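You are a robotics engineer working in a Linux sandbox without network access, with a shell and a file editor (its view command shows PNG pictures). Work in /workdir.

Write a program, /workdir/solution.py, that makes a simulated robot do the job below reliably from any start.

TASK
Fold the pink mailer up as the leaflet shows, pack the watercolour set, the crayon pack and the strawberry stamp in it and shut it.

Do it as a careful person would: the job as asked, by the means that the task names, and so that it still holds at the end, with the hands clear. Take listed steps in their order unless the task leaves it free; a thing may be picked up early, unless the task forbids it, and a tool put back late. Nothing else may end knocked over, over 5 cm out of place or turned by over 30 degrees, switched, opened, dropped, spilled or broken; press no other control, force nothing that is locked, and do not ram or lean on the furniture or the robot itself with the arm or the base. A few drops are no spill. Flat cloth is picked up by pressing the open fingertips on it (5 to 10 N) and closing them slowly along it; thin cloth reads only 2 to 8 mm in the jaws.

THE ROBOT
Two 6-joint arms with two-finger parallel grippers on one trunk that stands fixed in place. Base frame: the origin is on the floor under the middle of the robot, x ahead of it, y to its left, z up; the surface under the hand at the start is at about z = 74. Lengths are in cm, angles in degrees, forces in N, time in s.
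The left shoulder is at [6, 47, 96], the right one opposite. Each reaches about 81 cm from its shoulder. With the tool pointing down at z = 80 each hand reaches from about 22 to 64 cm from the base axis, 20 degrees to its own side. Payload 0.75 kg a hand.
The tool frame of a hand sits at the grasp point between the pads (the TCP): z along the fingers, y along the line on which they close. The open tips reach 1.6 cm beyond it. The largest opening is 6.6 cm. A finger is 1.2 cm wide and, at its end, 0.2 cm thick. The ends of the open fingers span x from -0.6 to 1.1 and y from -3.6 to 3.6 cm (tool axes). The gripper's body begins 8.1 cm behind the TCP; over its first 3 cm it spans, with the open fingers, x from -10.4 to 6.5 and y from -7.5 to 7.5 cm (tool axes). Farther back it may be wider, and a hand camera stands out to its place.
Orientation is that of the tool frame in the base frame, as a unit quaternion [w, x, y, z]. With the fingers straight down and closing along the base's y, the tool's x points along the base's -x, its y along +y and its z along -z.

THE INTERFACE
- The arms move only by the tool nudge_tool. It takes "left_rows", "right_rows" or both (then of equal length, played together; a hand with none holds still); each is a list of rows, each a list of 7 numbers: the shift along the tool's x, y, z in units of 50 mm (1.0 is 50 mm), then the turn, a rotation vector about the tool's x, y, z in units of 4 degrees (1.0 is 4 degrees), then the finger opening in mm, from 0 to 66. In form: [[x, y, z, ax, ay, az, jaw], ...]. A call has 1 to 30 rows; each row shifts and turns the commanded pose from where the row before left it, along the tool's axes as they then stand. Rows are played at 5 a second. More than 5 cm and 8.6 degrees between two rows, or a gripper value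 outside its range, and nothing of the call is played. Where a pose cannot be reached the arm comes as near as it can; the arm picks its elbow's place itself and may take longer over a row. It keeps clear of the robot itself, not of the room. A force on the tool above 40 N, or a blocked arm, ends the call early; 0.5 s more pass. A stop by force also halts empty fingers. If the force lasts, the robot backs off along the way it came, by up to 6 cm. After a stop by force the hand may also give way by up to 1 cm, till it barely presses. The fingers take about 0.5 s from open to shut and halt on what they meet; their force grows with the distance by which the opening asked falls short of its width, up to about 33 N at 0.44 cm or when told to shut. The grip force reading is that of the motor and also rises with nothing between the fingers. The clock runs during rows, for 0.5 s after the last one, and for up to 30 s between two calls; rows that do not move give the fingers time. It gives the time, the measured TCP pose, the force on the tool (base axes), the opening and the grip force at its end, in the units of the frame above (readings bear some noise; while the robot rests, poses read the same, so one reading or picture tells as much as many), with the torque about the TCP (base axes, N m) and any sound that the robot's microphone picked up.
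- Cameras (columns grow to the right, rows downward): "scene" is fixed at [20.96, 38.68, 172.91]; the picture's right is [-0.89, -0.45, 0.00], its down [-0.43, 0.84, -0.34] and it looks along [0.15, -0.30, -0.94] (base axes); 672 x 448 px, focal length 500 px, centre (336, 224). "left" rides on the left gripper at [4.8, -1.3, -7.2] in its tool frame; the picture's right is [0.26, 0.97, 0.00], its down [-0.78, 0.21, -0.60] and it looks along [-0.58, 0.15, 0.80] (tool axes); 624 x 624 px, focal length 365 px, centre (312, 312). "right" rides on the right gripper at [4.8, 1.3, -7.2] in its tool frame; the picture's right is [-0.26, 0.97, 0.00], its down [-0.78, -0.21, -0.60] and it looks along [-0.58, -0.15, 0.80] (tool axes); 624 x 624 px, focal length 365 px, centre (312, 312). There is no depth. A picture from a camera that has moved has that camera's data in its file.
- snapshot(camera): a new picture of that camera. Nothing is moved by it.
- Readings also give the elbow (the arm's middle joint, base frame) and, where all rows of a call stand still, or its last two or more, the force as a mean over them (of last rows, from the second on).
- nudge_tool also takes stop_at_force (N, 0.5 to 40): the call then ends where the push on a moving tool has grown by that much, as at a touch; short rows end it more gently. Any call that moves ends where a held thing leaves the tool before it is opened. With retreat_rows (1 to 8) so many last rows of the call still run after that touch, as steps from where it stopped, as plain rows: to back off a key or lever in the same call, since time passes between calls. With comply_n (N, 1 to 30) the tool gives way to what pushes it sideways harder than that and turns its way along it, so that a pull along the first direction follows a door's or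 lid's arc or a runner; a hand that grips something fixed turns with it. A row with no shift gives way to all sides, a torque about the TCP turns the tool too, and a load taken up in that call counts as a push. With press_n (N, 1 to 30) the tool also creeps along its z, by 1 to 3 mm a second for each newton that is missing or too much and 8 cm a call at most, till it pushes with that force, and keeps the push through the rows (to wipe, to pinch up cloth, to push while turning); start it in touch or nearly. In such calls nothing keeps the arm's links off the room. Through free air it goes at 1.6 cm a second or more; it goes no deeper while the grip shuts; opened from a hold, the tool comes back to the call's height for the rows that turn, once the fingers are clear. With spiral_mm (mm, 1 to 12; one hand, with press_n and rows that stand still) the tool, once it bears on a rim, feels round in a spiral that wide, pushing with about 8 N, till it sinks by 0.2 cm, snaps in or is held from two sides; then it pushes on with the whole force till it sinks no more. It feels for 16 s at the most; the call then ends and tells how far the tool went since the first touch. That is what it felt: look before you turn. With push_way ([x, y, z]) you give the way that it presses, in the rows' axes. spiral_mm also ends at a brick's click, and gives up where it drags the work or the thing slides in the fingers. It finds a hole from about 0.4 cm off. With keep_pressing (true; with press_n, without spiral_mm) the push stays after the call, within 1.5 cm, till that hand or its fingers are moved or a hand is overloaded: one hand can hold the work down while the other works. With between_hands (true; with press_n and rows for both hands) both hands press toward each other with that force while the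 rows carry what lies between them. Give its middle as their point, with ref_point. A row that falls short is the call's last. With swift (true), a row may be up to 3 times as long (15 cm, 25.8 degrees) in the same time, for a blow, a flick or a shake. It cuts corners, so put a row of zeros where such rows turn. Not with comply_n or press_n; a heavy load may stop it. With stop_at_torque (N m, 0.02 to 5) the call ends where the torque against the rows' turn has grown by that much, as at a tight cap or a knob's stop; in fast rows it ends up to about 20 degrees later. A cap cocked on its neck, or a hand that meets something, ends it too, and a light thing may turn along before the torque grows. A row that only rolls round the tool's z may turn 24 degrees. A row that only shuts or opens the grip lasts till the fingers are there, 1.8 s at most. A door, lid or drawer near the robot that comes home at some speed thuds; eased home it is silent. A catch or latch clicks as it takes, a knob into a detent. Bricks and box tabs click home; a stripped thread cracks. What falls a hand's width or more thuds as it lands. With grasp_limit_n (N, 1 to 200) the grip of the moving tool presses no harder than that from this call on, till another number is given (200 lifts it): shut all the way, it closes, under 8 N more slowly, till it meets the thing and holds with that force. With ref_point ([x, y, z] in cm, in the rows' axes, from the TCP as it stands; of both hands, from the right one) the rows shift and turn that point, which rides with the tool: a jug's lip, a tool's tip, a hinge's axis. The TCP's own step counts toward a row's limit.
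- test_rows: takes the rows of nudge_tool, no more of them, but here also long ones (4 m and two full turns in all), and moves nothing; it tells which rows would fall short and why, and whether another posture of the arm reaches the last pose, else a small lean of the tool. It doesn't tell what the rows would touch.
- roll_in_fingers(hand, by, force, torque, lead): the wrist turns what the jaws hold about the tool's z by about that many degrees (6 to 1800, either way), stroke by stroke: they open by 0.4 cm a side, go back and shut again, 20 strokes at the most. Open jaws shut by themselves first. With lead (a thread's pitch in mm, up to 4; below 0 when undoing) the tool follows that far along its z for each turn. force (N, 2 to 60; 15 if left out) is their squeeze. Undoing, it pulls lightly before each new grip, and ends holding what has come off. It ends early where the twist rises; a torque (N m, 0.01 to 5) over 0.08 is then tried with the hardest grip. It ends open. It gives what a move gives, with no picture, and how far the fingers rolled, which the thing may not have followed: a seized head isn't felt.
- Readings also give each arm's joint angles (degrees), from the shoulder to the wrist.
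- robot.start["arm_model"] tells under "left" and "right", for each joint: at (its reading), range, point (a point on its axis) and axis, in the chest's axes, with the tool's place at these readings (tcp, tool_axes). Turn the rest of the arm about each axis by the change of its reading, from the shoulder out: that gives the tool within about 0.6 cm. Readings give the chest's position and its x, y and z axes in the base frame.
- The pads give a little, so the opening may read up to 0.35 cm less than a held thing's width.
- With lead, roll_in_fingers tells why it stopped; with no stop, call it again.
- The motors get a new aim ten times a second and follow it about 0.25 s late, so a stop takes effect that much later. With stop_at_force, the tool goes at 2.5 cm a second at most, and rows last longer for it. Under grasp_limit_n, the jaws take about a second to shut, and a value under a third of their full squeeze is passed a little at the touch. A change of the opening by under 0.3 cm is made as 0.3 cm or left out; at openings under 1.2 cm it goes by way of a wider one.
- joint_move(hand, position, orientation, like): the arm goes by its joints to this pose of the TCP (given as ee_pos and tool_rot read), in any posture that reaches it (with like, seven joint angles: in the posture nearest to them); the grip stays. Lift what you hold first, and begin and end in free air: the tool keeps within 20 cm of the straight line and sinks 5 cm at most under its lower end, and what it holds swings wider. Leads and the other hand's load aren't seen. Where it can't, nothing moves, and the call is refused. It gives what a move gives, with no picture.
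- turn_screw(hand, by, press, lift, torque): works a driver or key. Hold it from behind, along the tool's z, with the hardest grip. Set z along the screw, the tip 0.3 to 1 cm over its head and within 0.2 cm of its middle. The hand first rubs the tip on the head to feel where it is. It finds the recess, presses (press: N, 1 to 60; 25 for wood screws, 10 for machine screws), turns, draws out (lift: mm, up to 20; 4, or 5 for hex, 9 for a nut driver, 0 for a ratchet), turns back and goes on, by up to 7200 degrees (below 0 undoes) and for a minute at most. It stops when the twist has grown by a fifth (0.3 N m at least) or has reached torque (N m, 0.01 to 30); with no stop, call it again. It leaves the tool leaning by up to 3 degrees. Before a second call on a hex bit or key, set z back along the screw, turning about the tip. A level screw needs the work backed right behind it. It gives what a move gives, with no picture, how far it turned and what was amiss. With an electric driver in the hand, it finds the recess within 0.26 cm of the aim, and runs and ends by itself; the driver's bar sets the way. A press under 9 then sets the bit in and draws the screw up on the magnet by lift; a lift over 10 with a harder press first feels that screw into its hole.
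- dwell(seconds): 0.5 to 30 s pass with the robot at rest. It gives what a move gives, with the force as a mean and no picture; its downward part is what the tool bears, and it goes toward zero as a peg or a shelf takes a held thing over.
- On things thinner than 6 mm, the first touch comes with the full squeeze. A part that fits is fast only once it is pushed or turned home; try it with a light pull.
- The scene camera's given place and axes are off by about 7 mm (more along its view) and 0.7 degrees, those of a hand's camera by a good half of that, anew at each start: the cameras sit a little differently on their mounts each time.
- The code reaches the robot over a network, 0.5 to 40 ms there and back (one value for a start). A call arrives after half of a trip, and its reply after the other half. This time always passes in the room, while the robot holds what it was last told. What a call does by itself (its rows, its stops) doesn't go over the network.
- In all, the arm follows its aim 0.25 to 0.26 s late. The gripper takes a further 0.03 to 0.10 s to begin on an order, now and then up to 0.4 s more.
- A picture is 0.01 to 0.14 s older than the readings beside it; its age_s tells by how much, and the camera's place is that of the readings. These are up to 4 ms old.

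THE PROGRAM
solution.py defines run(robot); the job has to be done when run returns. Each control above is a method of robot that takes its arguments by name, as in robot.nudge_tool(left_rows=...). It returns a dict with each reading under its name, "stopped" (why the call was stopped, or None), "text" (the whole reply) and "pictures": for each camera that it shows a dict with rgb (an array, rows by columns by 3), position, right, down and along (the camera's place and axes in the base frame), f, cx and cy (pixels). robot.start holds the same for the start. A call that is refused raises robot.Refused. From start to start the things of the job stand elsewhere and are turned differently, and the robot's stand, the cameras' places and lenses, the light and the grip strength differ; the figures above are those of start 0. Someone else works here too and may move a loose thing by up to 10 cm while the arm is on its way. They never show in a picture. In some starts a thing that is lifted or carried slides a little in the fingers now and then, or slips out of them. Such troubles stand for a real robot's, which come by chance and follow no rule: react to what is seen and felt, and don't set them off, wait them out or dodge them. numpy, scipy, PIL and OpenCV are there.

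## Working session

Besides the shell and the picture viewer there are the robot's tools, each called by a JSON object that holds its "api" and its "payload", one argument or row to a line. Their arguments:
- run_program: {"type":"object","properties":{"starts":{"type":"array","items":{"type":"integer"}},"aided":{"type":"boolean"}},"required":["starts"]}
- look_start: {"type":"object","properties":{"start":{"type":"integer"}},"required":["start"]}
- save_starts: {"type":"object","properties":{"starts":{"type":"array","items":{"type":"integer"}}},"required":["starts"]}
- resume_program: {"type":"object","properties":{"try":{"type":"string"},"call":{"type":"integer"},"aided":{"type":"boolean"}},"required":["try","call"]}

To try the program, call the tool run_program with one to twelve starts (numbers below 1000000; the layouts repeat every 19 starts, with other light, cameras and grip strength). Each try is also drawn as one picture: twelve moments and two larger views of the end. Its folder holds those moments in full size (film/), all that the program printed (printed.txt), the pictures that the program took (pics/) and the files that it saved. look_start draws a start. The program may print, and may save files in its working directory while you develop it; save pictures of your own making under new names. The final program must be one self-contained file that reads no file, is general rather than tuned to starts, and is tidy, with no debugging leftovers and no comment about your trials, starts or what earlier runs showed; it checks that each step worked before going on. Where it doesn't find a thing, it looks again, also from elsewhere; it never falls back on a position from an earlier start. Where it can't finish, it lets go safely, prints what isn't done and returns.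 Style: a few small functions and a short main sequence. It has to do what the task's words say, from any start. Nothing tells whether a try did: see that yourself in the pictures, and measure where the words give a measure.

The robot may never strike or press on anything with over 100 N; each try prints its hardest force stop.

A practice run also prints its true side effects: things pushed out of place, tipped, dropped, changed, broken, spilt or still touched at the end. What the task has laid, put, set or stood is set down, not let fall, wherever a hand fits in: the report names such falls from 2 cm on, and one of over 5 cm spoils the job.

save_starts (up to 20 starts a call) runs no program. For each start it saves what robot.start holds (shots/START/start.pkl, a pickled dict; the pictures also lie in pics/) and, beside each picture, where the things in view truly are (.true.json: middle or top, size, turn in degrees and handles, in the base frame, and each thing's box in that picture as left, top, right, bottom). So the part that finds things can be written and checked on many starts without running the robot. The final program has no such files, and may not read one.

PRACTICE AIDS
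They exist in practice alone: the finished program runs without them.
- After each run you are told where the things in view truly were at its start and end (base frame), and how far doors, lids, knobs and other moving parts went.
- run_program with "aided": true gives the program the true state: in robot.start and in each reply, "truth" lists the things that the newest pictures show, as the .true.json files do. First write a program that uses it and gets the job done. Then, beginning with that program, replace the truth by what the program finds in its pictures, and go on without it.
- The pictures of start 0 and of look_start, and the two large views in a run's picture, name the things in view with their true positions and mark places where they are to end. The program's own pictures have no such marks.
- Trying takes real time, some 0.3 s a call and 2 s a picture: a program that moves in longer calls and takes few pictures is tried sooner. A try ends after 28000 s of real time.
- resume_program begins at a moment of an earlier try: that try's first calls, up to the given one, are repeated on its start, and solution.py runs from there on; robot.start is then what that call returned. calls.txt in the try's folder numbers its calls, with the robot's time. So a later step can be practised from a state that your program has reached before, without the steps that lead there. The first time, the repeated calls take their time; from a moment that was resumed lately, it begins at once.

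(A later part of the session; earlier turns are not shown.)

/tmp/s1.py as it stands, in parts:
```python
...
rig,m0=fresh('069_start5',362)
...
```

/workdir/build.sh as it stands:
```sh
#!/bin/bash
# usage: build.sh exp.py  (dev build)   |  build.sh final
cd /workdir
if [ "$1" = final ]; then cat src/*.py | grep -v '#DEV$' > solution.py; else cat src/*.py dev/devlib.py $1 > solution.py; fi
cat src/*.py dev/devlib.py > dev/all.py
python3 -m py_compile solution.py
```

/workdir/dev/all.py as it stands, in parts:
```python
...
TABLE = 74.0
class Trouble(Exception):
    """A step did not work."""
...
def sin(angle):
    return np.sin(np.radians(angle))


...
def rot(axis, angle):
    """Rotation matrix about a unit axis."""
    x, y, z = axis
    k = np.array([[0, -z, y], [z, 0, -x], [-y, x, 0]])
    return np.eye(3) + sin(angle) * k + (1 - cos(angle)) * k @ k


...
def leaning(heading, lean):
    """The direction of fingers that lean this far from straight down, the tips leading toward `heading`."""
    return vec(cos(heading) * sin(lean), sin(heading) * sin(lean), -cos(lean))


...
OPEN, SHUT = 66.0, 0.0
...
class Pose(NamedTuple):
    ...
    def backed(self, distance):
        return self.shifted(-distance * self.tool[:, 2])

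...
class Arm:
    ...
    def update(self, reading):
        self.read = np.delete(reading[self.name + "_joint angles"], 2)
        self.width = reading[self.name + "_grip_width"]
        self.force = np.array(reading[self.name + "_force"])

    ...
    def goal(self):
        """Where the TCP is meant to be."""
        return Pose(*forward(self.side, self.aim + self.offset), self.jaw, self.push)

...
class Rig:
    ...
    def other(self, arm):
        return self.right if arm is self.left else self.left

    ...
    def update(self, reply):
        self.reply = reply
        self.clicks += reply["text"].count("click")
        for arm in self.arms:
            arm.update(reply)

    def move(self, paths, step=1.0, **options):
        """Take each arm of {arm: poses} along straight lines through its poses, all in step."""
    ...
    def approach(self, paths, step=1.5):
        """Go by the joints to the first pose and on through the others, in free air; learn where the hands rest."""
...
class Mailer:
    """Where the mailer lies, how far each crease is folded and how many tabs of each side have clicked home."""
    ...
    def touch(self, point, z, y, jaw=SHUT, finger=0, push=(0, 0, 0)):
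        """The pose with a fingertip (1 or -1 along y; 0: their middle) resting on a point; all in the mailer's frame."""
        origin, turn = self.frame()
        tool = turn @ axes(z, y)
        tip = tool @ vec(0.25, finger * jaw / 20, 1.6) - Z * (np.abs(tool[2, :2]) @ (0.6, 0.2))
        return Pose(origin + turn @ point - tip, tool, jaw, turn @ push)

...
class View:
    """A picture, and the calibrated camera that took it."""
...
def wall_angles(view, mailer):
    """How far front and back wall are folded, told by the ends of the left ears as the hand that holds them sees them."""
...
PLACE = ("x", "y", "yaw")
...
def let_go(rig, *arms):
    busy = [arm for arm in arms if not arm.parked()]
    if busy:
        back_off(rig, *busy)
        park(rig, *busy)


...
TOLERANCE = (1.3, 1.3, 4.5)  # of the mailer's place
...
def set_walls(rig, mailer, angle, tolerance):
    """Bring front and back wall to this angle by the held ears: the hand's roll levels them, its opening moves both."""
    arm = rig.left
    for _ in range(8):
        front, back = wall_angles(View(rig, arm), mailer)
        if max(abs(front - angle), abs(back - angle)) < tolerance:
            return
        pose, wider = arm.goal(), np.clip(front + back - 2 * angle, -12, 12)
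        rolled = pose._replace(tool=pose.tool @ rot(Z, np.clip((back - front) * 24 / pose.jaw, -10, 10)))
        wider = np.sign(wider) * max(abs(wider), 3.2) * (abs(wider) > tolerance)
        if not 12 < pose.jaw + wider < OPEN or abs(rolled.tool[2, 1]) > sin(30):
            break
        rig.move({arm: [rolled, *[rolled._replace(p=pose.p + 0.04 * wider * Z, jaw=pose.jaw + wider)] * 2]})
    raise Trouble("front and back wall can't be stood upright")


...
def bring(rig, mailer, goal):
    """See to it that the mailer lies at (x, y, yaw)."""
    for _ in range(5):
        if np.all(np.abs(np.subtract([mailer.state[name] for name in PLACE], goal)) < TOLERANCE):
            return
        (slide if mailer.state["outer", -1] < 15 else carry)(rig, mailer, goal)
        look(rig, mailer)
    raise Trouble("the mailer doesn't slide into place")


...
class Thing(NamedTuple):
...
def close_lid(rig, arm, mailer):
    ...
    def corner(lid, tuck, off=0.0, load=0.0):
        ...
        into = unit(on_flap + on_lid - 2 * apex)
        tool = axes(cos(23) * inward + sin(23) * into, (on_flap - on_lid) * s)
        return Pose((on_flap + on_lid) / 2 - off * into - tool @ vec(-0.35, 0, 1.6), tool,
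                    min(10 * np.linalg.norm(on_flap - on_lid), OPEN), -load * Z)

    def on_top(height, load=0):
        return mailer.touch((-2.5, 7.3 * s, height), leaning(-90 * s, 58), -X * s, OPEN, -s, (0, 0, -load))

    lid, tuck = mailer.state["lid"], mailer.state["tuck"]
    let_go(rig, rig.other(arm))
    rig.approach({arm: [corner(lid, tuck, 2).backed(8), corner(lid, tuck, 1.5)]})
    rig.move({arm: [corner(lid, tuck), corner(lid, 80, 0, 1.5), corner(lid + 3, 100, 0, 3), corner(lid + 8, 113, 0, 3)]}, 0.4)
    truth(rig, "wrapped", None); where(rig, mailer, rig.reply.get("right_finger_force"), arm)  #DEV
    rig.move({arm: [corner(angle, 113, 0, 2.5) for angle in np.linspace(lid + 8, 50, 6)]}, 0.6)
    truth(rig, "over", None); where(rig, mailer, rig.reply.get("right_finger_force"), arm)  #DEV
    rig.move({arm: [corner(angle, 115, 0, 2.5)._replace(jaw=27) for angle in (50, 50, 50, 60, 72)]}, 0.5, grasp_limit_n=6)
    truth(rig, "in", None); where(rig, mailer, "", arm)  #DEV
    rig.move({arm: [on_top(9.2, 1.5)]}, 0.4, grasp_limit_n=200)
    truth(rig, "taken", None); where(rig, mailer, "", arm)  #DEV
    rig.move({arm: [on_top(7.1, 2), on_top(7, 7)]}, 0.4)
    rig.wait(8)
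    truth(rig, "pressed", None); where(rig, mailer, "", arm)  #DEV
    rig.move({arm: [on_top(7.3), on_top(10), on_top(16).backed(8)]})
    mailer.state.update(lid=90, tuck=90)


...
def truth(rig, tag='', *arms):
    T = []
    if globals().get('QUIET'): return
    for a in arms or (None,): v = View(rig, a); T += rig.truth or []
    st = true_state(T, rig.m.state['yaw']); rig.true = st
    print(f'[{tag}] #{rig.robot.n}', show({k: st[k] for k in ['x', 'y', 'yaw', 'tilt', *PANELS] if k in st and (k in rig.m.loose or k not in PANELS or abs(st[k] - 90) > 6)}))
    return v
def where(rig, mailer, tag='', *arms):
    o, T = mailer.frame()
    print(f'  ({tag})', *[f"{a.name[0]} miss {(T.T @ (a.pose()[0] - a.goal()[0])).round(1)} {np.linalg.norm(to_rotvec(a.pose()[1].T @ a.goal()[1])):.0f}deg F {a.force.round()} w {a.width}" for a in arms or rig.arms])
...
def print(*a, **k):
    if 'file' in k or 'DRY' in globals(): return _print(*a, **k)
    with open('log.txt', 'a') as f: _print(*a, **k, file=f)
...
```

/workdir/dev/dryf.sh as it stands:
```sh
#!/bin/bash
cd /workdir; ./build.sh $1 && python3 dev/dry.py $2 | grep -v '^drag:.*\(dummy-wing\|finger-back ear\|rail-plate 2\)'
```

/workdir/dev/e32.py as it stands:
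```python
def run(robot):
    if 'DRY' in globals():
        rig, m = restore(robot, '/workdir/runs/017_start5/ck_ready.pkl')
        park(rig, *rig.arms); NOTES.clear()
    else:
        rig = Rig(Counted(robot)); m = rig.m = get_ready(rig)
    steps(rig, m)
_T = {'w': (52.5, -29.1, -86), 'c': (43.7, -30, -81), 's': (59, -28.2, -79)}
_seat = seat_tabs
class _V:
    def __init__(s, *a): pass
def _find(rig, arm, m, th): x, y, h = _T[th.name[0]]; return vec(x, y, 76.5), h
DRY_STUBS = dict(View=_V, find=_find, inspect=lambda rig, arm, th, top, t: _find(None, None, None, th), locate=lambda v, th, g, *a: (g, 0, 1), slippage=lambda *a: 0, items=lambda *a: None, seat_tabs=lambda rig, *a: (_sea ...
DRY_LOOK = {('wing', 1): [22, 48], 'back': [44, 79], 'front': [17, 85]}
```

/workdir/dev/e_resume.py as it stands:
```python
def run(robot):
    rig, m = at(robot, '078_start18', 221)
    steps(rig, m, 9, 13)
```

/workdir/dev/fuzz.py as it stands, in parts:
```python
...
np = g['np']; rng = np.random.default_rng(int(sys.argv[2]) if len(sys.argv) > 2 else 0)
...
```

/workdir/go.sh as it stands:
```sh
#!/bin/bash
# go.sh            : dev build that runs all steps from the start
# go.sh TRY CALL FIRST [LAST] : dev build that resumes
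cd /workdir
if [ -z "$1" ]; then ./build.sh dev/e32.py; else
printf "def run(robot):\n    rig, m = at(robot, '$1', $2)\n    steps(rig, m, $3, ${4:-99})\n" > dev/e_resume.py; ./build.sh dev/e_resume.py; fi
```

```bash
cd /workdir; for d in runs/093_*; do echo "## $d"; sed -n '/== 19/,$p' $d/log.txt | grep -E '^\[(wrapped|over|in|taken|pressed)\]|^  \(' | paste - - | sed -E 's/x=[0-9.-]+ y=[0-9.-]+//' | cut -c1-170 | head -5; done
```

```text
## runs/093_start38
[wrapped] #518  yaw=1 lid=16 tuck=112 Lw=94 Rw=98	  (2.2) r miss [-0.1 -0.   0.4] 0deg F [11.  2.  2.] w 4.06
[over] #520  yaw=1 lid=44 tuck=115 Lw=94 Rw=98	  (29.9) r miss [-0.2  0.1  0.3] 1deg F [ 6.  5. -1.] w 3.89
[in] #522  yaw=2 lid=70 tuck=112 Lw=94 Rw=98	  () r miss [-0.2  0.1 -0.3] 1deg F [5. 4. 5.] w 3.82
[taken] #524  yaw=2 lid=74 tuck=101 Lw=94 Rw=97	  () r miss [0.2 0.  0.2] 1deg F [-2. -2. -6.] w 6.6
[pressed] #527  yaw=2 lid=91 tuck=89 Lw=94 Rw=97	  () r miss [ 0.1 -0.2 -0.5] 1deg F [ 2.  1. 13.] w 6.6
## runs/093_start39
[wrapped] #456  yaw=3 lid=14 tuck=114 Lw=93 Rw=97	  (2.3) r miss [-0.  -0.   0.4] 0deg F [11.  4.  1.] w 4.03
[over] #458  yaw=3 lid=43 tuck=115 Lw=93 Rw=97	  (22.7) r miss [-0.1 -0.   0.5] 0deg F [4. 1. 2.] w 3.86
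[in] #460  yaw=4 lid=70 tuck=113 Lw=93 Rw=97	  () r miss [-0.2 -0.  -0.1] 1deg F [4. 4. 6.] w 3.77
[taken] #465  yaw=4 lid=74 tuck=102 Lw=93 Rw=96	  () r miss [-0.   0.3  0.4] 1deg F [ 0. -2. -6.] w 6.6
[pressed] #468  yaw=4 lid=91 tuck=89 Lw=93 Rw=96	  () r miss [-0.3  0.  -0.4] 2deg F [2. 0. 9.] w 6.6
## runs/093_start42
[wrapped] #461  yaw=3 lid=7 tuck=111 Lw=95 Rw=95	  (1.5) r miss [-0.1  0.   0.3] 0deg F [11.  4.  1.] w 3.98
[over] #463  yaw=3 lid=45 tuck=113 Lw=94 Rw=94	  (2.4) r miss [-0.3  0.1  0.2] 1deg F [6. 4. 1.] w 4.0
[in] #465  yaw=4 lid=70 tuck=117 Lw=94 Rw=94	  () r miss [-0.2  0.1 -0.1] 1deg F [3. 4. 7.] w 3.55
[taken] #467  yaw=4 lid=73 tuck=102 Lw=94 Rw=94	  () r miss [0.4 0.  0.2] 1deg F [-2.  0. -6.] w 6.6
[pressed] #470  yaw=4 lid=91 tuck=89 Lw=94 Rw=94	  () r miss [-0.1 -0.3 -0.4] 1deg F [ 0.  1. 12.] w 6.56
## runs/093_start43
[wrapped] #492  yaw=1 lid=14 tuck=110 Lw=91 Rw=96	  (1.8) r miss [-0.1  0.   0.4] 0deg F [12.  4.  2.] w 4.01
[over] #494  yaw=1 lid=43 tuck=117 Lw=91 Rw=94	  (3.3) r miss [-0.1  0.1  0.3] 1deg F [8. 3. 0.] w 3.89
[in] #496  yaw=2 lid=70 tuck=125 Lw=91 Rw=94	  () r miss [-0.2 -0.  -0. ] 1deg F [5. 4. 6.] w 3.28
[taken] #498  yaw=1 lid=72 tuck=102 Lw=91 Rw=94	  () r miss [ 0.3 -0.1  0.3] 1deg F [-2. -2. -5.] w 6.56
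[pressed] #501  yaw=1 lid=91 tuck=89 Lw=91 Rw=94	  () r miss [-0.  -0.4 -0.5] 1deg F [ 3.  1. 10.] w 6.54
## runs/093_start44
[wrapped] #446  yaw=2 lid=19 tuck=104 Lw=95 Rw=95	  (1.7) r miss [-0.2  0.2  0.6] 1deg F [10.  4.  2.] w 4.02
[over] #448  yaw=6 lid=51 tuck=99 Lw=95 Rw=95	  (3.7) r miss [-0.   0.   0.1] 1deg F [ 9.  4. -5.] w 3.81
[in] #450  yaw=6 lid=62 tuck=99 Lw=95 Rw=95	  () r miss [0.6 0.3 1.9] 2deg F [-1. -4. 24.] w 3.16
[taken] #452  yaw=7 lid=75 tuck=61 Lw=95 Rw=95	  () r miss [ 0.5 -0.   0.3] 1deg F [-4. -0. -5.] w 6.59
[pressed] #455  yaw=7 lid=87 tuck=38 Lw=95 Rw=95	  () r miss [ 0.5 -0.1  0.1] 1deg F [ 2.  1. 14.] w 6.59
## runs/093_start46
[wrapped] #450  yaw=1 lid=15 tuck=110 Lw=94 Rw=95	  (2.1) r miss [-0.3  0.1  0.4] 0deg F [8. 4. 0.] w 3.97
[over] #452  yaw=1 lid=44 tuck=117 Lw=94 Rw=95	  (1.4) r miss [-0.1  0.2  0.2] 0deg F [ 5.  2. -1.] w 3.96
[in] #454  yaw=2 lid=70 tuck=121 Lw=94 Rw=94	  () r miss [-0.2 -0.1 -0.2] 1deg F [2. 3. 8.] w 3.51
[taken] #456  yaw=2 lid=74 tuck=102 Lw=94 Rw=94	  () r miss [0.3 0.  0.1] 1deg F [ 0.  1. -5.] w 6.58
[pressed] #459  yaw=2 lid=91 tuck=89 Lw=94 Rw=94	  () r miss [ 0.  -0.3 -0.5] 2deg F [ 1.  1. 12.] w 6.56
## runs/093_start49
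[wrapped] #437  yaw=1 lid=14 tuck=109 Lw=94 Rw=96	  (1.2) r miss [0.  0.1 0.4] 0deg F [11.  4.  1.] w 4.02
[over] #439  yaw=1 lid=44 tuck=114 Lw=94 Rw=91	  (5.0) r miss [-0.1  0.2  0.3] 1deg F [4. 4. 0.] w 3.9
[in] #441  yaw=2 lid=70 tuck=118 Lw=94 Rw=91	  () r miss [-0.3  0.3 -0.1] 0deg F [3. 4. 6.] w 3.42
[taken] #443  yaw=2 lid=71 tuck=102 Lw=94 Rw=91	  () r miss [0.4 0.3 0.5] 1deg F [-2. -1. -5.] w 6.6
[pressed] #446  yaw=2 lid=91 tuck=89 Lw=94 Rw=91	  () r miss [-0.1 -0.1 -0.5] 1deg F [ 1.  1. 11.] w 6.6
## runs/093_start50
[wrapped] #470  yaw=3 lid=14 tuck=112 Lw=94 Rw=98	  (1.9) r miss [-0.2  0.   0.4] 1deg F [12.  3.  2.] w 4.01
[over] #472  yaw=4 lid=47 tuck=112 Lw=94 Rw=98	  (2.2) r miss [-0.3  0.1  0. ] 1deg F [9. 6. 0.] w 4.03
[in] #474  yaw=5 lid=70 tuck=113 Lw=94 Rw=98	  () r miss [-0.2 -0.  -0.3] 1deg F [5. 5. 6.] w 3.76
[taken] #476  yaw=5 lid=74 tuck=101 Lw=94 Rw=98	  () r miss [ 0.3 -0.1  0.1] 1deg F [-2. -0. -5.] w 6.59
[pressed] #479  yaw=5 lid=91 tuck=89 Lw=94 Rw=98	  () r miss [-0.1 -0.3 -0.6] 2deg F [ 2.  1. 12.] w 6.59
## runs/093_start52
## runs/093_start53
## runs/093_start54
## runs/093_start55
[wrapped] #440  yaw=2 lid=13 tuck=108 Lw=96 Rw=96	  (1.9) r miss [-0.2  0.   0.4] 0deg F [11.  5.  1.] w 4.03
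[over] #442  yaw=3 lid=46 tuck=109 Lw=94 Rw=93	  (2.9) r miss [-0.1 -0.1  0.3] 1deg F [ 6.  4. -1.] w 3.96
[in] #444  yaw=3 lid=70 tuck=109 Lw=94 Rw=93	  () r miss [-0.3  0.  -0.1] 1deg F [3. 4. 6.] w 3.81
[taken] #446  yaw=3 lid=73 tuck=102 Lw=94 Rw=93	  () r miss [0.2 0.  0.4] 1deg F [-1. -1. -5.] w 6.6
[pressed] #449  yaw=3 lid=91 tuck=89 Lw=94 Rw=93	  () r miss [-0.2 -0.3 -0.4] 1deg F [ 2.  1. 11.] w 6.6
```

```bash
cd /workdir; python3 - <<'E'
import re
p='src/e_fold.py'; s=open(p).read()
old=s[s.index("    arm = rig.left\n    for _ in range(8):"):s.index('    raise Trouble("front and back wall can')]
new='''    arm = rig.left
    for tries in range(8):
        front, back = wall_angles(View(rig, arm), mailer)
        if max(abs(front - angle), abs(back - angle)) < tolerance + tries / 7:
            return
        pose, wider = arm.goal(), np.clip(front + back - 2 * angle, -12, 12)
        wider = np.sign(wider) * max(abs(wider), 3.2) * (abs(wider) > tolerance)
        rolled = pose._replace(tool=pose.tool @ rot(Z, np.clip((back - front) * 24 / pose.jaw, -10, 10)))
        drawn = rolled._replace(p=pose.p + 0.04 * wider * Z, jaw=np.clip(pose.jaw + wider, 13, OPEN))
        if abs(rolled.tool[2, 1]) > sin(30) or drawn.p[2] < TABLE + 5:
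            break
        rig.move({arm: [rolled, drawn, drawn]})
'''
s=s.replace(old,new); open(p,'w').write(s)
E
cat > /tmp/t.py <<'E'
import sys; sys.path.insert(0,'/workdir/dev')
from all import *
m=Mailer(35,11.5,-6)
print(m.touch((0.05, 8.6 - 6 / 25, 5.95), leaning(-93, 72), X, 34, 0, -6 * Z).p)
E
./go.sh; python3 /tmp/t.py; sed -n '/== 19/,$p' runs/093_start44/log.txt | cut -c1-200 | head -30;  sed -n '/== 18/,/== 19/p' runs/093_start44/log.txt | cut -c1-200
```

```text
== 19 close_lid from call 439
[wrapped] #446 x=38.7 y=-0.1 yaw=2 lid=19 tuck=104 Lw=95 Rw=95
  (1.7) r miss [-0.2  0.2  0.6] 1deg F [10.  4.  2.] w 4.02
[over] #448 x=39.5 y=-0.1 yaw=6 lid=51 tuck=99 Lw=95 Rw=95
  (3.7) r miss [-0.   0.   0.1] 1deg F [ 9.  4. -5.] w 3.81
[in] #450 x=39.8 y=0.1 yaw=6 lid=62 tuck=99 Lw=95 Rw=95
  () r miss [0.6 0.3 1.9] 2deg F [-1. -4. 24.] w 3.16
[taken] #452 x=39.9 y=0.0 yaw=7 lid=75 tuck=61 Lw=95 Rw=95
  () r miss [ 0.5 -0.   0.3] 1deg F [-4. -0. -5.] w 6.59
[pressed] #455 x=39.9 y=0.0 yaw=7 lid=87 tuck=38 Lw=95 Rw=95
  () r miss [ 0.5 -0.1  0.1] 1deg F [ 2.  1. 14.] w 6.59
[look] #461 t=1209 x=39.7 y=-0.1 yaw=7 lid=58 tuck=43(!48) Lw=93 Rw=92 e=0.96
MOVED [41.1  3.6 12. ] [39  0  0]
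[look] #468 t=1222 x=41.9 y=3.8 yaw=9 lid=73 tuck=42(!49) Lw=93 Rw=92 e=0.99
MOVED [44.3  7.9 12. ] [39  0  0]
[look] #476 t=1238 x=43.8 y=7.9 yaw=11 lid=58 tuck=46 Lw=93 Rw=92 e=0.97
MOVED [45.8 12.  12. ] [39  0  0]
[look] #484 t=1255 x=45.9 y=12.1 yaw=15 lid=58 tuck=47 Lw=92 Rw=92 e=0.99
STOP stopped in row 3 (left hand): the force on the tool passed its limit at 40 N (the readings [  9.7 -12.    3.6] [-1.9 -0.1 -1.8]
  aligned left [0. 0. 0.] 1274.3 None
  aligned right [-0.  -0.1 -0. ] 1275.0 None
Starting over: stopped in row 3 (left hand): the force on the tool passed its limit at 40 N (the readings are from after the stop); the commanded pose is now the measured one
   at ['fold:1396', 'bring:839', 'carry:806', 'move:283', '_play2:1514'] 493
[trouble] #494 x=46.7 y=11.1 yaw=16 lid=87 tuck=36 Lw=94 Rw=95
MOVED [46.8 10.9 12. ] [39  0  0]
[look] #499 t=1281 x=47.1 y=11.0 yaw=14 lid=59 tuck=39 Lw=92 Rw=92 e=0.98
MOVED [49.2  8.2 12. ] [39  0  0]
[look] #509 t=1301 x=49.3 y=8.2 yaw=10 lid=59 tuck=41 Lw=92 Rw=92 e=0.97
MOVED [51.   8.2  6. ] [39  0  0]
[look] #519 t=1320 x=51.0 y=8.3 yaw=5 lid=60 tuck=45 Lw=92 Rw=92 e=0.96
== 18 fold_wing from call 428
[look] #439 t=1153 x=38.6 y=-0.3 yaw=3 lid=8 tuck=54 Lw=93 Rw=92 e=0.93
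== 19 close_lid from call 439
```

```bash
cd /workdir; rm -f log.txt; python3 - <<'E'
p='src/g_shut.py'; s=open(p).read()
old=s[s.index("    lid, tuck = mailer.state[\"lid\"], mailer.state[\"tuck\"]\n"):s.index('    rig.move({arm: [on_top(9.2, 1.5)]}')]
new='''    lid, tuck = mailer.state["lid"], mailer.state["tuck"]
    let_go(rig, rig.other(arm))
    rig.approach({arm: [corner(lid, tuck, 2).backed(8), corner(lid, tuck, 1.5)]})
    rig.move({arm: [corner(lid, tuck), corner(lid, 80, 0, 1.5), corner(lid + 3, 100, 0, 3), corner(lid + 8, 118, 0, 3)]}, 0.4)
    truth(rig, "wrapped", None); where(rig, mailer, rig.reply.get("right_finger_force"), arm)  #DEV
    rig.move({arm: [corner(angle, 118, 0, 2.5) for angle in np.linspace(lid + 8, 50, 6)]}, 0.6)
    truth(rig, "over", None); where(rig, mailer, rig.reply.get("right_finger_force"), arm)  #DEV
    rig.move({arm: [corner(angle, 118, 0, 2.5)._replace(jaw=27) for angle in (50, 50, 50, 60, 72)]}, 0.5, grasp_limit_n=6)
    truth(rig, "in", None); where(rig, mailer, "", arm)  #DEV
    if arm.pose()[0][2] > arm.goal().p[2] + 1:
        rig.move({arm: [corner(60, 100), corner(40, 80), corner(20, 60, 1.5)]}, grasp_limit_n=200)
        raise Trouble("the tuck flap has met the front wall")
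'''
s=s.replace(old,new); open(p,'w').write(s)
p='src/e_fold.py'; s=open(p).read()
s=s.replace('''    """See to it that the mailer lies at (x, y, yaw)."""
    for _ in range(5):
        if np.all(np.abs(np.subtract([mailer.state[name] for name in PLACE], goal)) < TOLERANCE):
            return
''','''    """See to it that the mailer lies at (x, y, yaw), unless its lid hangs over the walls by which it is moved."""
    for _ in range(5):
        placed = np.all(np.abs(np.subtract([mailer.state[name] for name in PLACE], goal)) < TOLERANCE)
        if placed or mailer.state["lid"] > 25 and mailer.state["tuck"] > 25:
            return
''')
open(p,'w').write(s)
E
cat > /tmp/t.py <<'E'
import sys; sys.path.insert(0,'/workdir/dev')
from all import *
m=Mailer(35,11.5,-6)
sys.stdout.write(str(m.touch((0.05, 8.6 - 6 / 25, 5.95), leaning(-93, 72), X, 34, 0, -6 * Z).p))
E
./go.sh 093_start44 439 19; python3 /tmp/t.py; head -3 runs/093_start44/calls.txt; ls runs/093_start44 | head -20
```

```text
[36.15 21.24 81.26]1 1.3 s joint_move
2 2.0 s joint_move
3 6.3 s nudge_tool
calls.txt
film
film.png
log.txt
looks.pkl
pics
printed.txt
solution.py
states.pkl
views.pkl
```

```bash
cd /workdir; sed -i 's/drawn.p\[2\] < TABLE + 5:/drawn.p[2] < TABLE + 5.6:/' src/e_fold.py; ./go.sh 093_start44 439 19
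```

```text
(no output)
```

{"api": "resume_program", "payload": {
  "try": "093_start44",
  "call": 439,
  "aided": true
}}

```text
start 44: the program ran to its end; ended at 1208 s after 22 calls; force stops 0; side effects: none; picture: runs/108_start44/film.png
truly, at the start (base frame, cm): pink mailer middle [26.9, 7.5, 74.1], turned -105.0 degrees; watercolour set middle [37.8, -31.5, 75.7], turned -177.0 degrees; pink mailer inside top [27.3, 7.4, 74.3], turned -105.0 degrees; crayon pack middle [37.0, -22.7, 75.7], turned -172.0 degrees; strawberry stamp middle [38.6, -40.2, 75.8], turned -170.0 degrees; pink mailer right outer wall middle [23.2, -6.2, 74.1], turned to 0.0 degrees (shut 90.0, open 0.0); pink mailer back wall middle [36.6, 4.9, 74.1], turned to -0.0 degrees (shut 90.0, open 0.0); pink mailer right back ear middle [33.0, -8.1, 74.1], turned to 0.0 degrees (shut 90.0, open 0.0); prize board middle [37.8, -31.5, 74.4], turned -175.0 degrees; pink mailer right wall top middle [22.3, -9.9, 74.1], turned to 0.0 degrees (shut 90.0, open 0.0); pink mailer front wall middle [17.2, 10.1, 74.1], turned to 0.0 degrees (shut 90.0, open 0.0); pink mailer right inner wall middle [21.3, -13.4, 74.1], turned to 0.0 degrees (shut 90.0, open 0.0); pink mailer right lid wing middle [43.1, -9.5, 74.1], turned to 0.0 degrees (shut 90.0, open 0.0); pink mailer lid middle [46.2, 2.4, 74.1], turned to 0.0 degrees (shut 90.0, open 0.0); pink mailer left back ear middle [39.9, 18.0, 74.1], turned to 0.0 degrees (shut 90.0, open 0.0); pink mailer left outer wall middle [30.5, 21.3, 74.1], turned to 0.0 degrees (shut 90.0, open 0.0)
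truly, at the end (base frame, cm): prize board middle [37.8, -31.5, 74.4], turned -175.0 degrees; pink mailer right wall top middle [39.5, -11.1, 80.9], turned to 94.0 degrees (shut 90.0, open 0.0); pink mailer left wall top middle [38.2, 9.9, 80.9], turned to 94.7 degrees (shut 90.0, open 0.0); pink mailer right outer wall middle [39.5, -11.4, 77.6], turned to 89.6 degrees (shut 90.0, open 0.0); pink mailer right inner wall middle [39.5, -10.7, 77.6], turned to 85.3 degrees (shut 90.0, open 0.0); pink mailer right lid wing middle [39.4, -10.1, 78.2], turned to 94.8 degrees (shut 90.0, open 0.0); pink mailer left outer wall middle [38.2, 10.2, 77.6], turned to 89.6 degrees (shut 90.0, open 0.0); pink mailer left inner wall middle [38.2, 9.5, 77.5], turned to 84.7 degrees (shut 90.0, open 0.0); pink mailer left lid wing middle [38.3, 8.9, 78.2], turned to 94.7 degrees (shut 90.0, open 0.0)
truly, parts that move: pink mailer right outer wall turns from 90 (shut) to 0 (open) degrees: 0 at the start, -0.6 to 90.4 on the way, 89.6 at the end; pink mailer back wall turns from 90 (shut) to 0 (open) degrees: -0 at the start, -0.1 to 91.1 on the way, 91.1 at the end; pink mailer right back ear turns from 90 (shut) to 0 (open) degrees: 0 at the start, -2.9 to 137.9 on the way, 89.6 at the end; pink mailer right wall top turns from 90 (shut) to 0 (open) degrees: 0 at the start, -0.9 to 95 on the way, 94 at the end; pink mailer front wall turns from 90 (shut) to 0 (open) degrees: 0 at the start, 0 to 150.9 on the way, 89.2 at the end; pink mailer right inner wall turns from 90 (shut) to 0 (open) degrees: 0 at the start, 0 to 110.2 on the way, 85.3 at the end; pink mailer right lid wing turns from 90 (shut) to 0 (open) degrees: 0 at the start, 0 to 164.6 on the way, 94.8 at the end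; pink mailer lid turns from 90 (shut) to 0 (open) degrees: 0 at the start, 0 to 90.9 on the way, 90.9 at the end
```

```bash
cd /workdir; cut -c1-200 runs/108_start44/log.txt; cat dev/dry.py | head -70
```

```text
resumed from state 439 at call 439
== 19 close_lid from call 439
[wrapped] #446 x=38.7 y=-0.1 yaw=2 lid=19 tuck=113 Lw=95 Rw=95
  (1.6) r miss [-0.   0.1  0.6] 0deg F [8. 3. 4.] w 3.75
[over] #448 x=38.8 y=-0.3 yaw=3 lid=47 tuck=116 Lw=95 Rw=95
  (3.5) r miss [-0.2  0.1  0.1] 1deg F [5. 4. 0.] w 3.78
[in] #450 x=39.0 y=-0.5 yaw=4 lid=72 tuck=116 Lw=95 Rw=95
  () r miss [-0.  -0.2 -0.4] 1deg F [4. 2. 6.] w 3.51
[taken] #452 x=38.8 y=-0.6 yaw=4 lid=74 tuck=102 Lw=95 Rw=95
  () r miss [ 0.6 -0.1  0.1] 1deg F [-2.  1. -4.] w 6.59
[pressed] #455 x=38.8 y=-0.6 yaw=4 lid=91 tuck=89 Lw=95 Rw=95
  () r miss [ 0.  -0.3 -0.5] 1deg F [ 3.  1. 11.] w 6.59
[look] #461 t=1208 x=38.7 y=-0.7 yaw=4 lid=88 tuck=90 Lw=93 Rw=92 e=0.90
END
"""kinematic dry run of solution.py: catches unreachable poses, typos and tight clearances"""
import sys, os, io, contextlib, traceback
os.makedirs('/tmp/dry', exist_ok=True); os.chdir('/tmp/dry')
g = {'__name__': 'sol', 'DRY': True}
exec(compile(open('/workdir/solution.py').read(), 'solution.py', 'exec'), g)
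exec(open('/workdir/dev/clear.py').read(), g)
np = g['np']; LIM = float(sys.argv[1]) if len(sys.argv) > 1 else 1.2
class Fake:
    start = {}; Refused = Exception
    def __getattr__(self, n): return lambda **k: {}
margins = g['MARGINS'] = []; notes = g['NOTES'] = {}
def play(self, tracks, carrying=False, **o):
    where = [f for f in traceback.extract_stack() if f.filename == 'solution.py' and f.name not in ('move', 'approach', 'park', 'run', 'steps', 'fold', 'take_hold', 'let_go', 'bring')][-2:]
    tag = g['STAGE'][0] + ' ' + '/'.join(f'{f.name}:{f.lineno}' for f in where)
    n = max(len(t) for t in tracks.values()); g['TIPS'] = traceback.extract_stack()[-2].name != 'move'; tag += ' SWEEP' * g['TIPS']
    for i in range(n):
        for arm, track in tracks.items():
            q, jaw, arm.push = track[min(i, len(track) - 1)]
            arm.aim = arm.read = q; arm.jaw = jaw; arm.width = jaw / 10 or g.get("DRY_WIDTH", 4.98)
            d = np.minimum(q - g['JOINT_LOW'], g['JOINT_HIGH'] - q); margins.append((round(d.min()), tag, arm.name, int(d.argmin()) + 1, q.round(0)))
        if LIM > 0 and (i % 2 == 0 or i == n - 1 or g['TIPS']):
            for arm in tracks:
                other = self.left if arm is self.right else self.right
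                O = np.vstack(list(g['hand_points'](other, other.aim, other.jaw).values()))
                for k, c in g['clearances'](self, self.m, arm, arm.aim, arm.jaw, O).items():
                    if c < (LIM + 1.5 if k[1] in ('plate', 'other hand') or g['TIPS'] else LIM - 0.7 if k[0] == 'finger' else LIM): d = notes.setdefault((tag, arm.name[0]), {}); d[k] = min(c, d.get(k, 9))
    self.reply = {'text': '', 'stopped': None}
    return True
g["Rig"].align = lambda s: None; g["Rig"].play = play; g['Rig'].update = lambda s, r: None
for n in ('truth', 'relook', 'checkpoint', 'where', 'look', 'check', 'report'): g[n] = lambda *a, **k: None
def look(rig, m, *creases):
    for c in creases:
        if c in LOOK: m.state[c] = LOOK[c].pop(0) if LOOK[c] else m.state[c]
LOOK = g.get('DRY_LOOK', {}); g['look'] = look
g.update(g.get('DRY_STUBS', {}))
buf = io.StringIO(); g['STAGE'] = ['']
def pr(*a, **k):
    if a and a[0] == '==': g['STAGE'][0] = str(a[1])
    print(*a, **k)
g['print'] = pr
try:
    with contextlib.redirect_stdout(buf): g['run'](Fake())
    print('dry ok; least margin', min(margins, key=lambda x: x[0]) if margins else None)
except Exception:
    print(''.join(l for l in traceback.format_exc().splitlines(True)[-12:] if '^^' not in l and '~~' not in l))
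for (tag, a), d in notes.items(): print(tag, a, '; '.join(f"{k[0]}-{k[1] if isinstance(k[1], str) else k[1][0] + ' ' + 'LR'[k[1][1] < 0]} {c:.1f}" for k, c in d.items()))
```

```bash
cd /workdir; cat >> dev/e32.py <<'E'
def _walls(view, m):
    a = view.arm; x = 82 + (34 - a.jaw) * 0.3; r = np.degrees(np.arcsin(a.goal().tool[2, 1]))
    return x + 0.3 * r, x - 0.3 * r
class _V:
    def __init__(s, rig, arm=None): s.arm = arm
DRY_STUBS.update(wall_angles=_walls, View=_V)
E
dev/dryf.sh dev/e32.py | cut -c1-220 | head -50; ./go.sh; time python3 dev/fuzz.py 30 | cut -c1-250
```

```text
dry ok; least margin (8, '2 slide:863', 'left', 6, array([  13.,   27.,  141.,   91.,   41., -163.]))
1 start_back_wall:954/swing_back_wall:941 l finger-wing L 0.3
2 slide:864 r finger-back ear R 0.1; dummy-wing R 0.8
2 slide:864 l finger-back ear L 0.4
4 swing_back_wall:941 l finger-wing L 0.3
4 swing_back_wall:942 l finger-wing L 0.4; rail-table 0.5
4 swing_back_wall:945 l rail-table 0.6; dummy-table 0.8
5 turn_ears:1001/turn_ear:991 l finger-front ear L 0.1; rail-wing L 0.0; cam-wing L 0.3
5 turn_ears:1001/turn_ear:993 l rail-wing L 0.1; finger-front ear L 0.0
5 turn_ears:1001/turn_ear:990 l cam-wing L 0.5
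6 hold_bottom:784/hold:780 l rail-front 1.0; rail-lid 1.2
6 turn_ears:1001/turn_ear:991 r finger-front ear R 0.1; rail-wing R 0.0; cam-other hand 1.4; cam-wing R 0.5
6 turn_ears:1001/turn_ear:993 r rail-wing R 0.1; cam-other hand 1.4; finger-front ear R 0.0
6 turn_ears:1001/turn_ear:990 r cam-wing R 0.4
7 slide:861/back_off:683 l rail-front 1.0; rail-lid 1.2
7 hold_bottom:784/hold:780 l rail-front 1.0; rail-lid 1.2
7 kink_flap:1024/pry:910 l rail-front 1.0; rail-lid 1.2
9 hold_ears:792/back_off:683 l rail-front 1.0; rail-lid 1.2
9 roll_side:1101/hold_ears:792 l rail-wing L 1.1
9 roll_side:1110/roll_over:1080 r dummy-plate 1.9
9 roll_side:1110/roll_over:1081 r dummy-plate 2.0; finger-inner R 0.2
9 roll_side:1110/roll_over:1084 r finger-inner R 0.2
9 roll_over:1087/set_walls:809 l rail-wing L 1.2
9 roll_side:1110/roll_over:1088 r finger-front ear R 0.1
9 <lambda>:1639/seat_tabs:1053 r finger-front ear R 0.0; finger-inner R 0.0; cam-inner R 1.2
9 <lambda>:1639/seat_tabs:1058 r finger-front ear R 0.3; finger-inner R 0.0; cam-inner R 0.9
9 <lambda>:1639/seat_tabs:1061 r cam-inner R 0.9; finger-front ear R 0.1; finger-inner R 0.0
9 roll_side:1110/roll_over:1092 r finger-front ear R 0.3; finger-inner R 0.1
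10 carry:838/back_off:683 l rail-wing L 1.0
11 lift_flap:1037/push_ears:1009 l rail-wing L 1.1
11 lift_flap:1037/push_ears:1010 l rail-wing L 1.0; finger-front ear L 0.0; dummy-other hand 1.7
11 lift_flap:1039 SWEEP l dummy-wing L 2.6
12 roll_side:1110/roll_over:1081 l finger-inner L 0.2
12 roll_side:1110/roll_over:1084 l finger-inner L 0.2
12 roll_side:1110/roll_over:1088 l finger-front ear L 0.1
12 <lambda>:1639/seat_tabs:1053 l finger-front ear L 0.0; finger-inner L 0.0; cam-inner L 1.2
12 <lambda>:1639/seat_tabs:1058 l finger-front ear L 0.2; finger-inner L 0.0; cam-inner L 0.9
12 <lambda>:1639/seat_tabs:1061 l cam-inner L 0.9; finger-front ear L 0.1; finger-inner L 0.0
12 roll_side:1110/roll_over:1092 l finger-front ear L 0.2; finger-inner L 0.1
13 pack:1317/carry:842 r rail-lid 0.1; rail-wing R 0.1; cam-wing R 0.0; wrist-lid 0.3; wrist-wing R 0.0; finger-wing R 0.1; cam-lid 0.0; wrist-tuck 0.8
13 pack:1322/put:1295 r cam-lid 0.7; cam-tuck 0.6
13 pack:1322/put:1298 r cam-lid 0.7; cam-tuck 0.6
14 pack:1322/put:1295 r cam-lid 0.7; cam-tuck 0.6; dummy-plate 1.9
14 pack:1322/put:1298 r cam-lid 0.7; dummy-plate 2.6; cam-tuck 0.6
15 pack:1322/put:1290 SWEEP r dummy-wing R 2.5
15 pack:1322/put:1295 r rail-lid 0.9; rail-tuck 0.8; rail-wing L 0.9; rail-plate 1.5; dummy-plate 2.6
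15 pack:1322/put:1298 r rail-plate 2.0; rail-lid 0.9; finger-front 0.4; rail-tuck 0.8
15 pack:1324/packed:1305 SWEEP r rail-lid 2.4; rail-tuck 2.4; tip-front 2.6
16 fold_wing:1361 l cam-wing L 0.1; rail-wing L 0.2; dummy-wing L 0.4
16 fold_wing:1363 l rail-wing L 0.2; cam-wing L 0.1; dummy-wing L 0.4
tight ('12 roll_side:1110/roll_over:1080', 'left', 6) 0.9
tight ('12 roll_side:1110/roll_over:1081', 'left', 6) 2.3
real	0m20.012s
user	0m20.091s
sys	0m0.048s
```

{"api": "run_program", "payload": {
  "starts": [59,60,64,66,67,70,75,71,72,73,63,65],
  "aided": true
}}

```text
start 59: the program ran to its end; ended at 1306 s after 516 calls; force stops 0; side effects: none; picture: runs/109_start59/film.png
truly, at the start (base frame, cm): pink mailer middle [32.1, 14.5, 74.1], turned -81.0 degrees; watercolour set middle [49.9, -26.8, 75.7], turned -75.0 degrees; pink mailer inside top [32.5, 14.5, 74.3], turned -81.0 degrees; crayon pack middle [41.5, -29.5, 75.7], turned -70.0 degrees; strawberry stamp middle [58.3, -24.2, 75.8], turned -68.0 degrees; pink mailer right outer wall middle [34.3, 0.4, 74.1], turned to 0.0 degrees (shut 90.0, open 0.0); pink mailer back wall middle [42.1, 16.0, 74.1], turned to -0.0 degrees (shut 90.0, open 0.0); pink mailer right back ear middle [44.0, 2.6, 74.1], turned to 0.0 degrees (shut 90.0, open 0.0); pink mailer front wall middle [22.2, 13.0, 74.1], turned to 0.0 degrees (shut 90.0, open 0.0); pink mailer right wall top middle [34.8, -3.3, 74.1], turned to 0.0 degrees (shut 90.0, open 0.0); pink mailer right front ear middle [24.4, -0.4, 74.1], turned to -0.0 degrees (shut 90.0, open 0.0); prize board middle [49.9, -26.8, 74.4], turned -73.0 degrees; pink mailer right inner wall middle [35.4, -6.9, 74.1], turned to 0.0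 degrees (shut 90.0, open 0.0); pink mailer lid middle [51.9, 17.5, 74.1], turned to 0.0 degrees (shut 90.0, open 0.0); pink mailer left outer wall middle [30.0, 28.6, 74.1], turned to 0.0 degrees (shut 90.0, open 0.0); pink mailer right lid wing middle [53.8, 5.4, 74.1], turned to 0.0 degrees (shut 90.0, open 0.0)
truly, at the end (base frame, cm): pink mailer middle [38.7, 0.0, 74.1], turned -86.0 degrees; prize board middle [49.9, -26.8, 74.4], turned -73.0 degrees; pink mailer left wall top middle [38.0, 10.5, 80.9], turned to 94.3 degrees (shut 90.0, open 0.0); pink mailer right wall top middle [39.3, -10.5, 80.9], turned to 94.4 degrees (shut 90.0, open 0.0); pink mailer left outer wall middle [38.0, 10.8, 77.6], turned to 89.6 degrees (shut 90.0, open 0.0); pink mailer right outer wall middle [39.4, -10.9, 77.6], turned to 89.6 degrees (shut 90.0, open 0.0); pink mailer left inner wall middle [38.0, 10.1, 77.5], turned to 85.1 degrees (shut 90.0, open 0.0); pink mailer left lid wing middle [38.1, 9.4, 78.2], turned to 95.0 degrees (shut 90.0, open 0.0); pink mailer right inner wall middle [39.3, -10.2, 77.5], turned to 85.0 degrees (shut 90.0, open 0.0); pink mailer right lid wing middle [39.3, -9.5, 78.2], turned to 94.6 degrees (shut 90.0, open 0.0)
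truly, parts that move: pink mailer right outer wall turns from 90 (shut) to 0 (open) degrees: 0 at the start, -1 to 90.9 on the way, 89.6 at the end; pink mailer back wall turns from 90 (shut) to 0 (open) degrees: -0 at the start, -0 to 91.1 on the way, 91.1 at the end; pink mailer right back ear turns from 90 (shut) to 0 (open) degrees: 0 at the start, -3.3 to 140.5 on the way, 89.6 at the end; pink mailer front wall turns from 90 (shut) to 0 (open) degrees: 0 at the start, 0 to 150.5 on the way, 89.2 at the end; pink mailer right wall top turns from 90 (shut) to 0 (open) degrees: 0 at the start, -1 to 98.1 on the way, 94.4 at the end; pink mailer right front ear turns from 90 (shut) to 0 (open) degrees: -0 at the start, -41.8 to 144.5 on the way, 89.6 at the end; pink mailer right inner wall turns from 90 (shut) to 0 (open) degrees: 0 at the start, 0 to 104.9 on the way, 85 at the end; pink mailer lid turns from 90 (shut) to 0 (open) degrees: 0 at the start, -0.3 to 90.9 on the way, 90.9 at the end

start 60: the program ran to its end; ended at 1131 s after 462 calls; force stops 0; side effects: prize right side is still touched; prize right inner is still touched; picture: runs/109_start60/film.png
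truly, at the start (base frame, cm): pink mailer middle [30.0, 6.0, 74.1], turned -115.0 degrees; watercolour set middle [42.3, -35.2, 75.7], turned 47.0 degrees; pink mailer inside top [30.4, 5.8, 74.3], turned -115.0 degrees; crayon pack middle [48.9, -41.0, 75.7], turned 52.0 degrees; strawberry stamp middle [35.7, -29.4, 75.8], turned 54.0 degrees; prize board middle [42.3, -35.2, 74.4], turned 49.0 degrees; pink mailer right outer wall middle [24.0, -6.9, 74.1], turned to 0.0 degrees (shut 90.0, open 0.0); pink mailer back wall middle [39.1, 1.7, 74.1], turned to -0.0 degrees (shut 90.0, open 0.0); pink mailer right back ear middle [33.3, -10.4, 74.1], turned to 0.0 degrees (shut 90.0, open 0.0); pink mailer right wall top middle [22.4, -10.3, 74.1], turned to 0.0 degrees (shut 90.0, open 0.0); pink mailer right lid wing middle [43.0, -13.6, 74.1], turned to 0.0 degrees (shut 90.0, open 0.0); pink mailer front wall middle [20.9, 10.2, 74.1], turned to 0.0 degrees (shut 90.0, open 0.0); pink mailer right front ear middle [15.3, -2.1, 74.1], turned to -0.0 degrees (shut 90.0, open 0.0); pink mailer right inner wall middle [20.9, -13.7, 74.1], turned to 0.0 degrees (shut 90.0, open 0.0); pink mailer lid middle [48.1, -2.4, 74.1], turned to 0.0 degrees (shut 90.0, open 0.0); pink mailer left outer wall middle [36.0, 18.9, 74.1], turned to 0.0 degrees (shut 90.0, open 0.0)
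truly, at the end (base frame, cm): pink mailer middle [41.5, 0.7, 74.1], turned -74.0 degrees; watercolour set middle [42.3, -35.2, 75.7], turned 47.0 degrees; pink mailer inside top [41.8, 0.8, 74.3], turned -74.0 degrees; crayon pack middle [48.9, -41.0, 75.7], turned 52.0 degrees; strawberry stamp middle [35.7, -29.4, 75.8], turned 54.0 degrees; pink mailer right wall top middle [44.4, -9.3, 80.9], turned to 94.4 degrees (shut 90.0, open 0.0); pink mailer right outer wall middle [44.5, -9.7, 77.6], turned to 90.0 degrees (shut 90.0, open 0.0); pink mailer right inner wall middle [44.3, -9.1, 77.5], turned to 86.0 degrees (shut 90.0, open 0.0); pink mailer front wall middle [35.1, -1.1, 77.5], turned to 90.5 degrees (shut 90.0, open 0.0); pink mailer right lid wing middle [51.8, -9.1, 87.5], turned to -0.4 degrees (shut 90.0, open 0.0); pink mailer back wall middle [47.9, 2.6, 77.6], turned to 88.7 degrees (shut 90.0, open 0.0); pink mailer lid middle [48.3, 2.7, 87.4], turned to -1.9 degrees (shut 90.0, open 0.0); pink mailer left inner wall middle [38.6, 10.6, 81.2], turned to 75.8 degrees (shut 90.0, open 0.0); pink mailer left back ear middle [42.1, 12.0, 77.5], turned to 87.5 degrees (shut 90.0, open 0.0); pink mailer tuck flap middle [48.9, 2.9, 96.9], turned to -0.7 degrees (shut 90.0, open 0.0); pink mailer left lid wing middle [43.1, 11.6, 87.7], turned to 83.8 degrees (shut 90.0, open 0.0)
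truly, parts that move: pink mailer right outer wall turns from 90 (shut) to 0 (open) degrees: 0 at the start, -1.7 to 91.9 on the way, 90 at the end; pink mailer back wall turns from 90 (shut) to 0 (open) degrees: -0 at the start, -0 to 92 on the way, 88.7 at the end; pink mailer right back ear turns from 90 (shut) to 0 (open) degrees: 0 at the start, -4.7 to 142.4 on the way, 89.6 at the end; pink mailer right wall top turns from 90 (shut) to 0 (open) degrees: 0 at the start, -0.6 to 97.9 on the way, 94.4 at the end; pink mailer right lid wing turns from 90 (shut) to 0 (open) degrees: 0 at the start, -4.2 to 0.2 on the way, -0.4 at the end; pink mailer front wall turns from 90 (shut) to 0 (open) degrees: 0 at the start, 0 to 150.3 on the way, 90.5 at the end; pink mailer right front ear turns from 90 (shut) to 0 (open) degrees: -0 at the start, -41.4 to 142.8 on the way, 90 at the end; pink mailer right inner wall turns from 90 (shut) to 0 (open) degrees: 0 at the start, 0 to 109.9 on the way, 86 at the end

start 64: the program ran to its end; ended at 1226 s after 474 calls; force stops 0; side effects: none; picture: runs/109_start64/film.png
truly, at the start (base frame, cm): pink mailer middle [30.4, 13.6, 74.1], turned -61.0 degrees; watercolour set middle [40.6, -24.7, 75.7], turned -81.0 degrees; pink mailer inside top [30.7, 13.7, 74.3], turned -61.0 degrees; crayon pack middle [31.9, -26.4, 75.7], turned -76.0 degrees; strawberry stamp middle [49.2, -23.1, 75.8], turned -74.0 degrees; pink mailer right outer wall middle [37.3, 1.1, 74.1], turned to 0.0 degrees (shut 90.0, open 0.0); pink mailer back wall middle [39.1, 18.5, 74.1], turned to -0.0 degrees (shut 90.0, open 0.0); pink mailer right wall top middle [39.2, -2.1, 74.1], turned to 0.0 degrees (shut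 90.0, open 0.0); pink mailer right back ear middle [45.6, 6.6, 74.1], turned to 0.0 degrees (shut 90.0, open 0.0); pink mailer front wall middle [21.6, 8.6, 74.1], turned to 0.0 degrees (shut 90.0, open 0.0); pink mailer right front ear middle [28.3, -3.1, 74.1], turned to -0.0 degrees (shut 90.0, open 0.0); pink mailer right inner wall middle [41.0, -5.3, 74.1], turned to 0.0 degrees (shut 90.0, open 0.0); prize board middle [40.6, -24.7, 74.4], turned -79.0 degrees; pink mailer right lid wing middle [53.9, 12.7, 74.1], turned to 0.0 degrees (shut 90.0, open 0.0); pink mailer lid middle [47.8, 23.3, 74.1], turned to 0.0 degrees (shut 90.0, open 0.0); pink mailer left outer wall middle [23.4, 26.0, 74.1], turned to 0.0 degrees (shut 90.0, open 0.0)
truly, at the end (base frame, cm): pink mailer middle [38.3, -0.4, 74.1], turned -87.0 degrees; prize board middle [40.6, -24.7, 74.4], turned -79.0 degrees; pink mailer right wall top middle [38.8, -10.9, 80.9], turned to 93.0 degrees (shut 90.0, open 0.0); pink mailer left wall top middle [37.8, 10.1, 80.9], turned to 94.6 degrees (shut 90.0, open 0.0); pink mailer right outer wall middle [38.8, -11.3, 77.6], turned to 89.6 degrees (shut 90.0, open 0.0); pink mailer right inner wall middle [38.8, -10.6, 77.6], turned to 86.3 degrees (shut 90.0, open 0.0); pink mailer right lid wing middle [38.7, -9.9, 78.2], turned to 94.5 degrees (shut 90.0, open 0.0); pink mailer left outer wall middle [37.8, 10.4, 77.6], turned to 89.6 degrees (shut 90.0, open 0.0); pink mailer left inner wall middle [37.8, 9.7, 77.5], turned to 84.7 degrees (shut 90.0, open 0.0); pink mailer left lid wing middle [37.8, 9.1, 78.2], turned to 93.2 degrees (shut 90.0, open 0.0)
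truly, parts that move: pink mailer right outer wall turns from 90 (shut) to 0 (open) degrees: 0 at the start, -1.2 to 91.9 on the way, 89.6 at the end; pink mailer back wall turns from 90 (shut) to 0 (open) degrees: -0 at the start, -0.1 to 91.1 on the way, 91.1 at the end; pink mailer right wall top turns from 90 (shut) to 0 (open) degrees: 0 at the start, -0.9 to 98.1 on the way, 93 at the end; pink mailer right back ear turns from 90 (shut) to 0 (open) degrees: 0 at the start, -3.2 to 140.8 on the way, 89.6 at the end; pink mailer front wall turns from 90 (shut) to 0 (open) degrees: 0 at the start, 0 to 151.3 on the way, 89.2 at the end; pink mailer right front ear turns from 90 (shut) to 0 (open) degrees: -0 at the start, -45.2 to 144.5 on the way, 89.6 at the end; pink mailer right inner wall turns from 90 (shut) to 0 (open) degrees: 0 at the start, 0 to 109.2 on the way, 86.3 at the end; pink mailer right lid wing turns from 90 (shut) to 0 (open) degrees: 0 at the start, -0.5 to 163.2 on the way, 94.5 at the end

start 66: the program ran to its end; ended at 1199 s after 466 calls; force stops 0; side effects: none; picture: runs/109_start66/film.png
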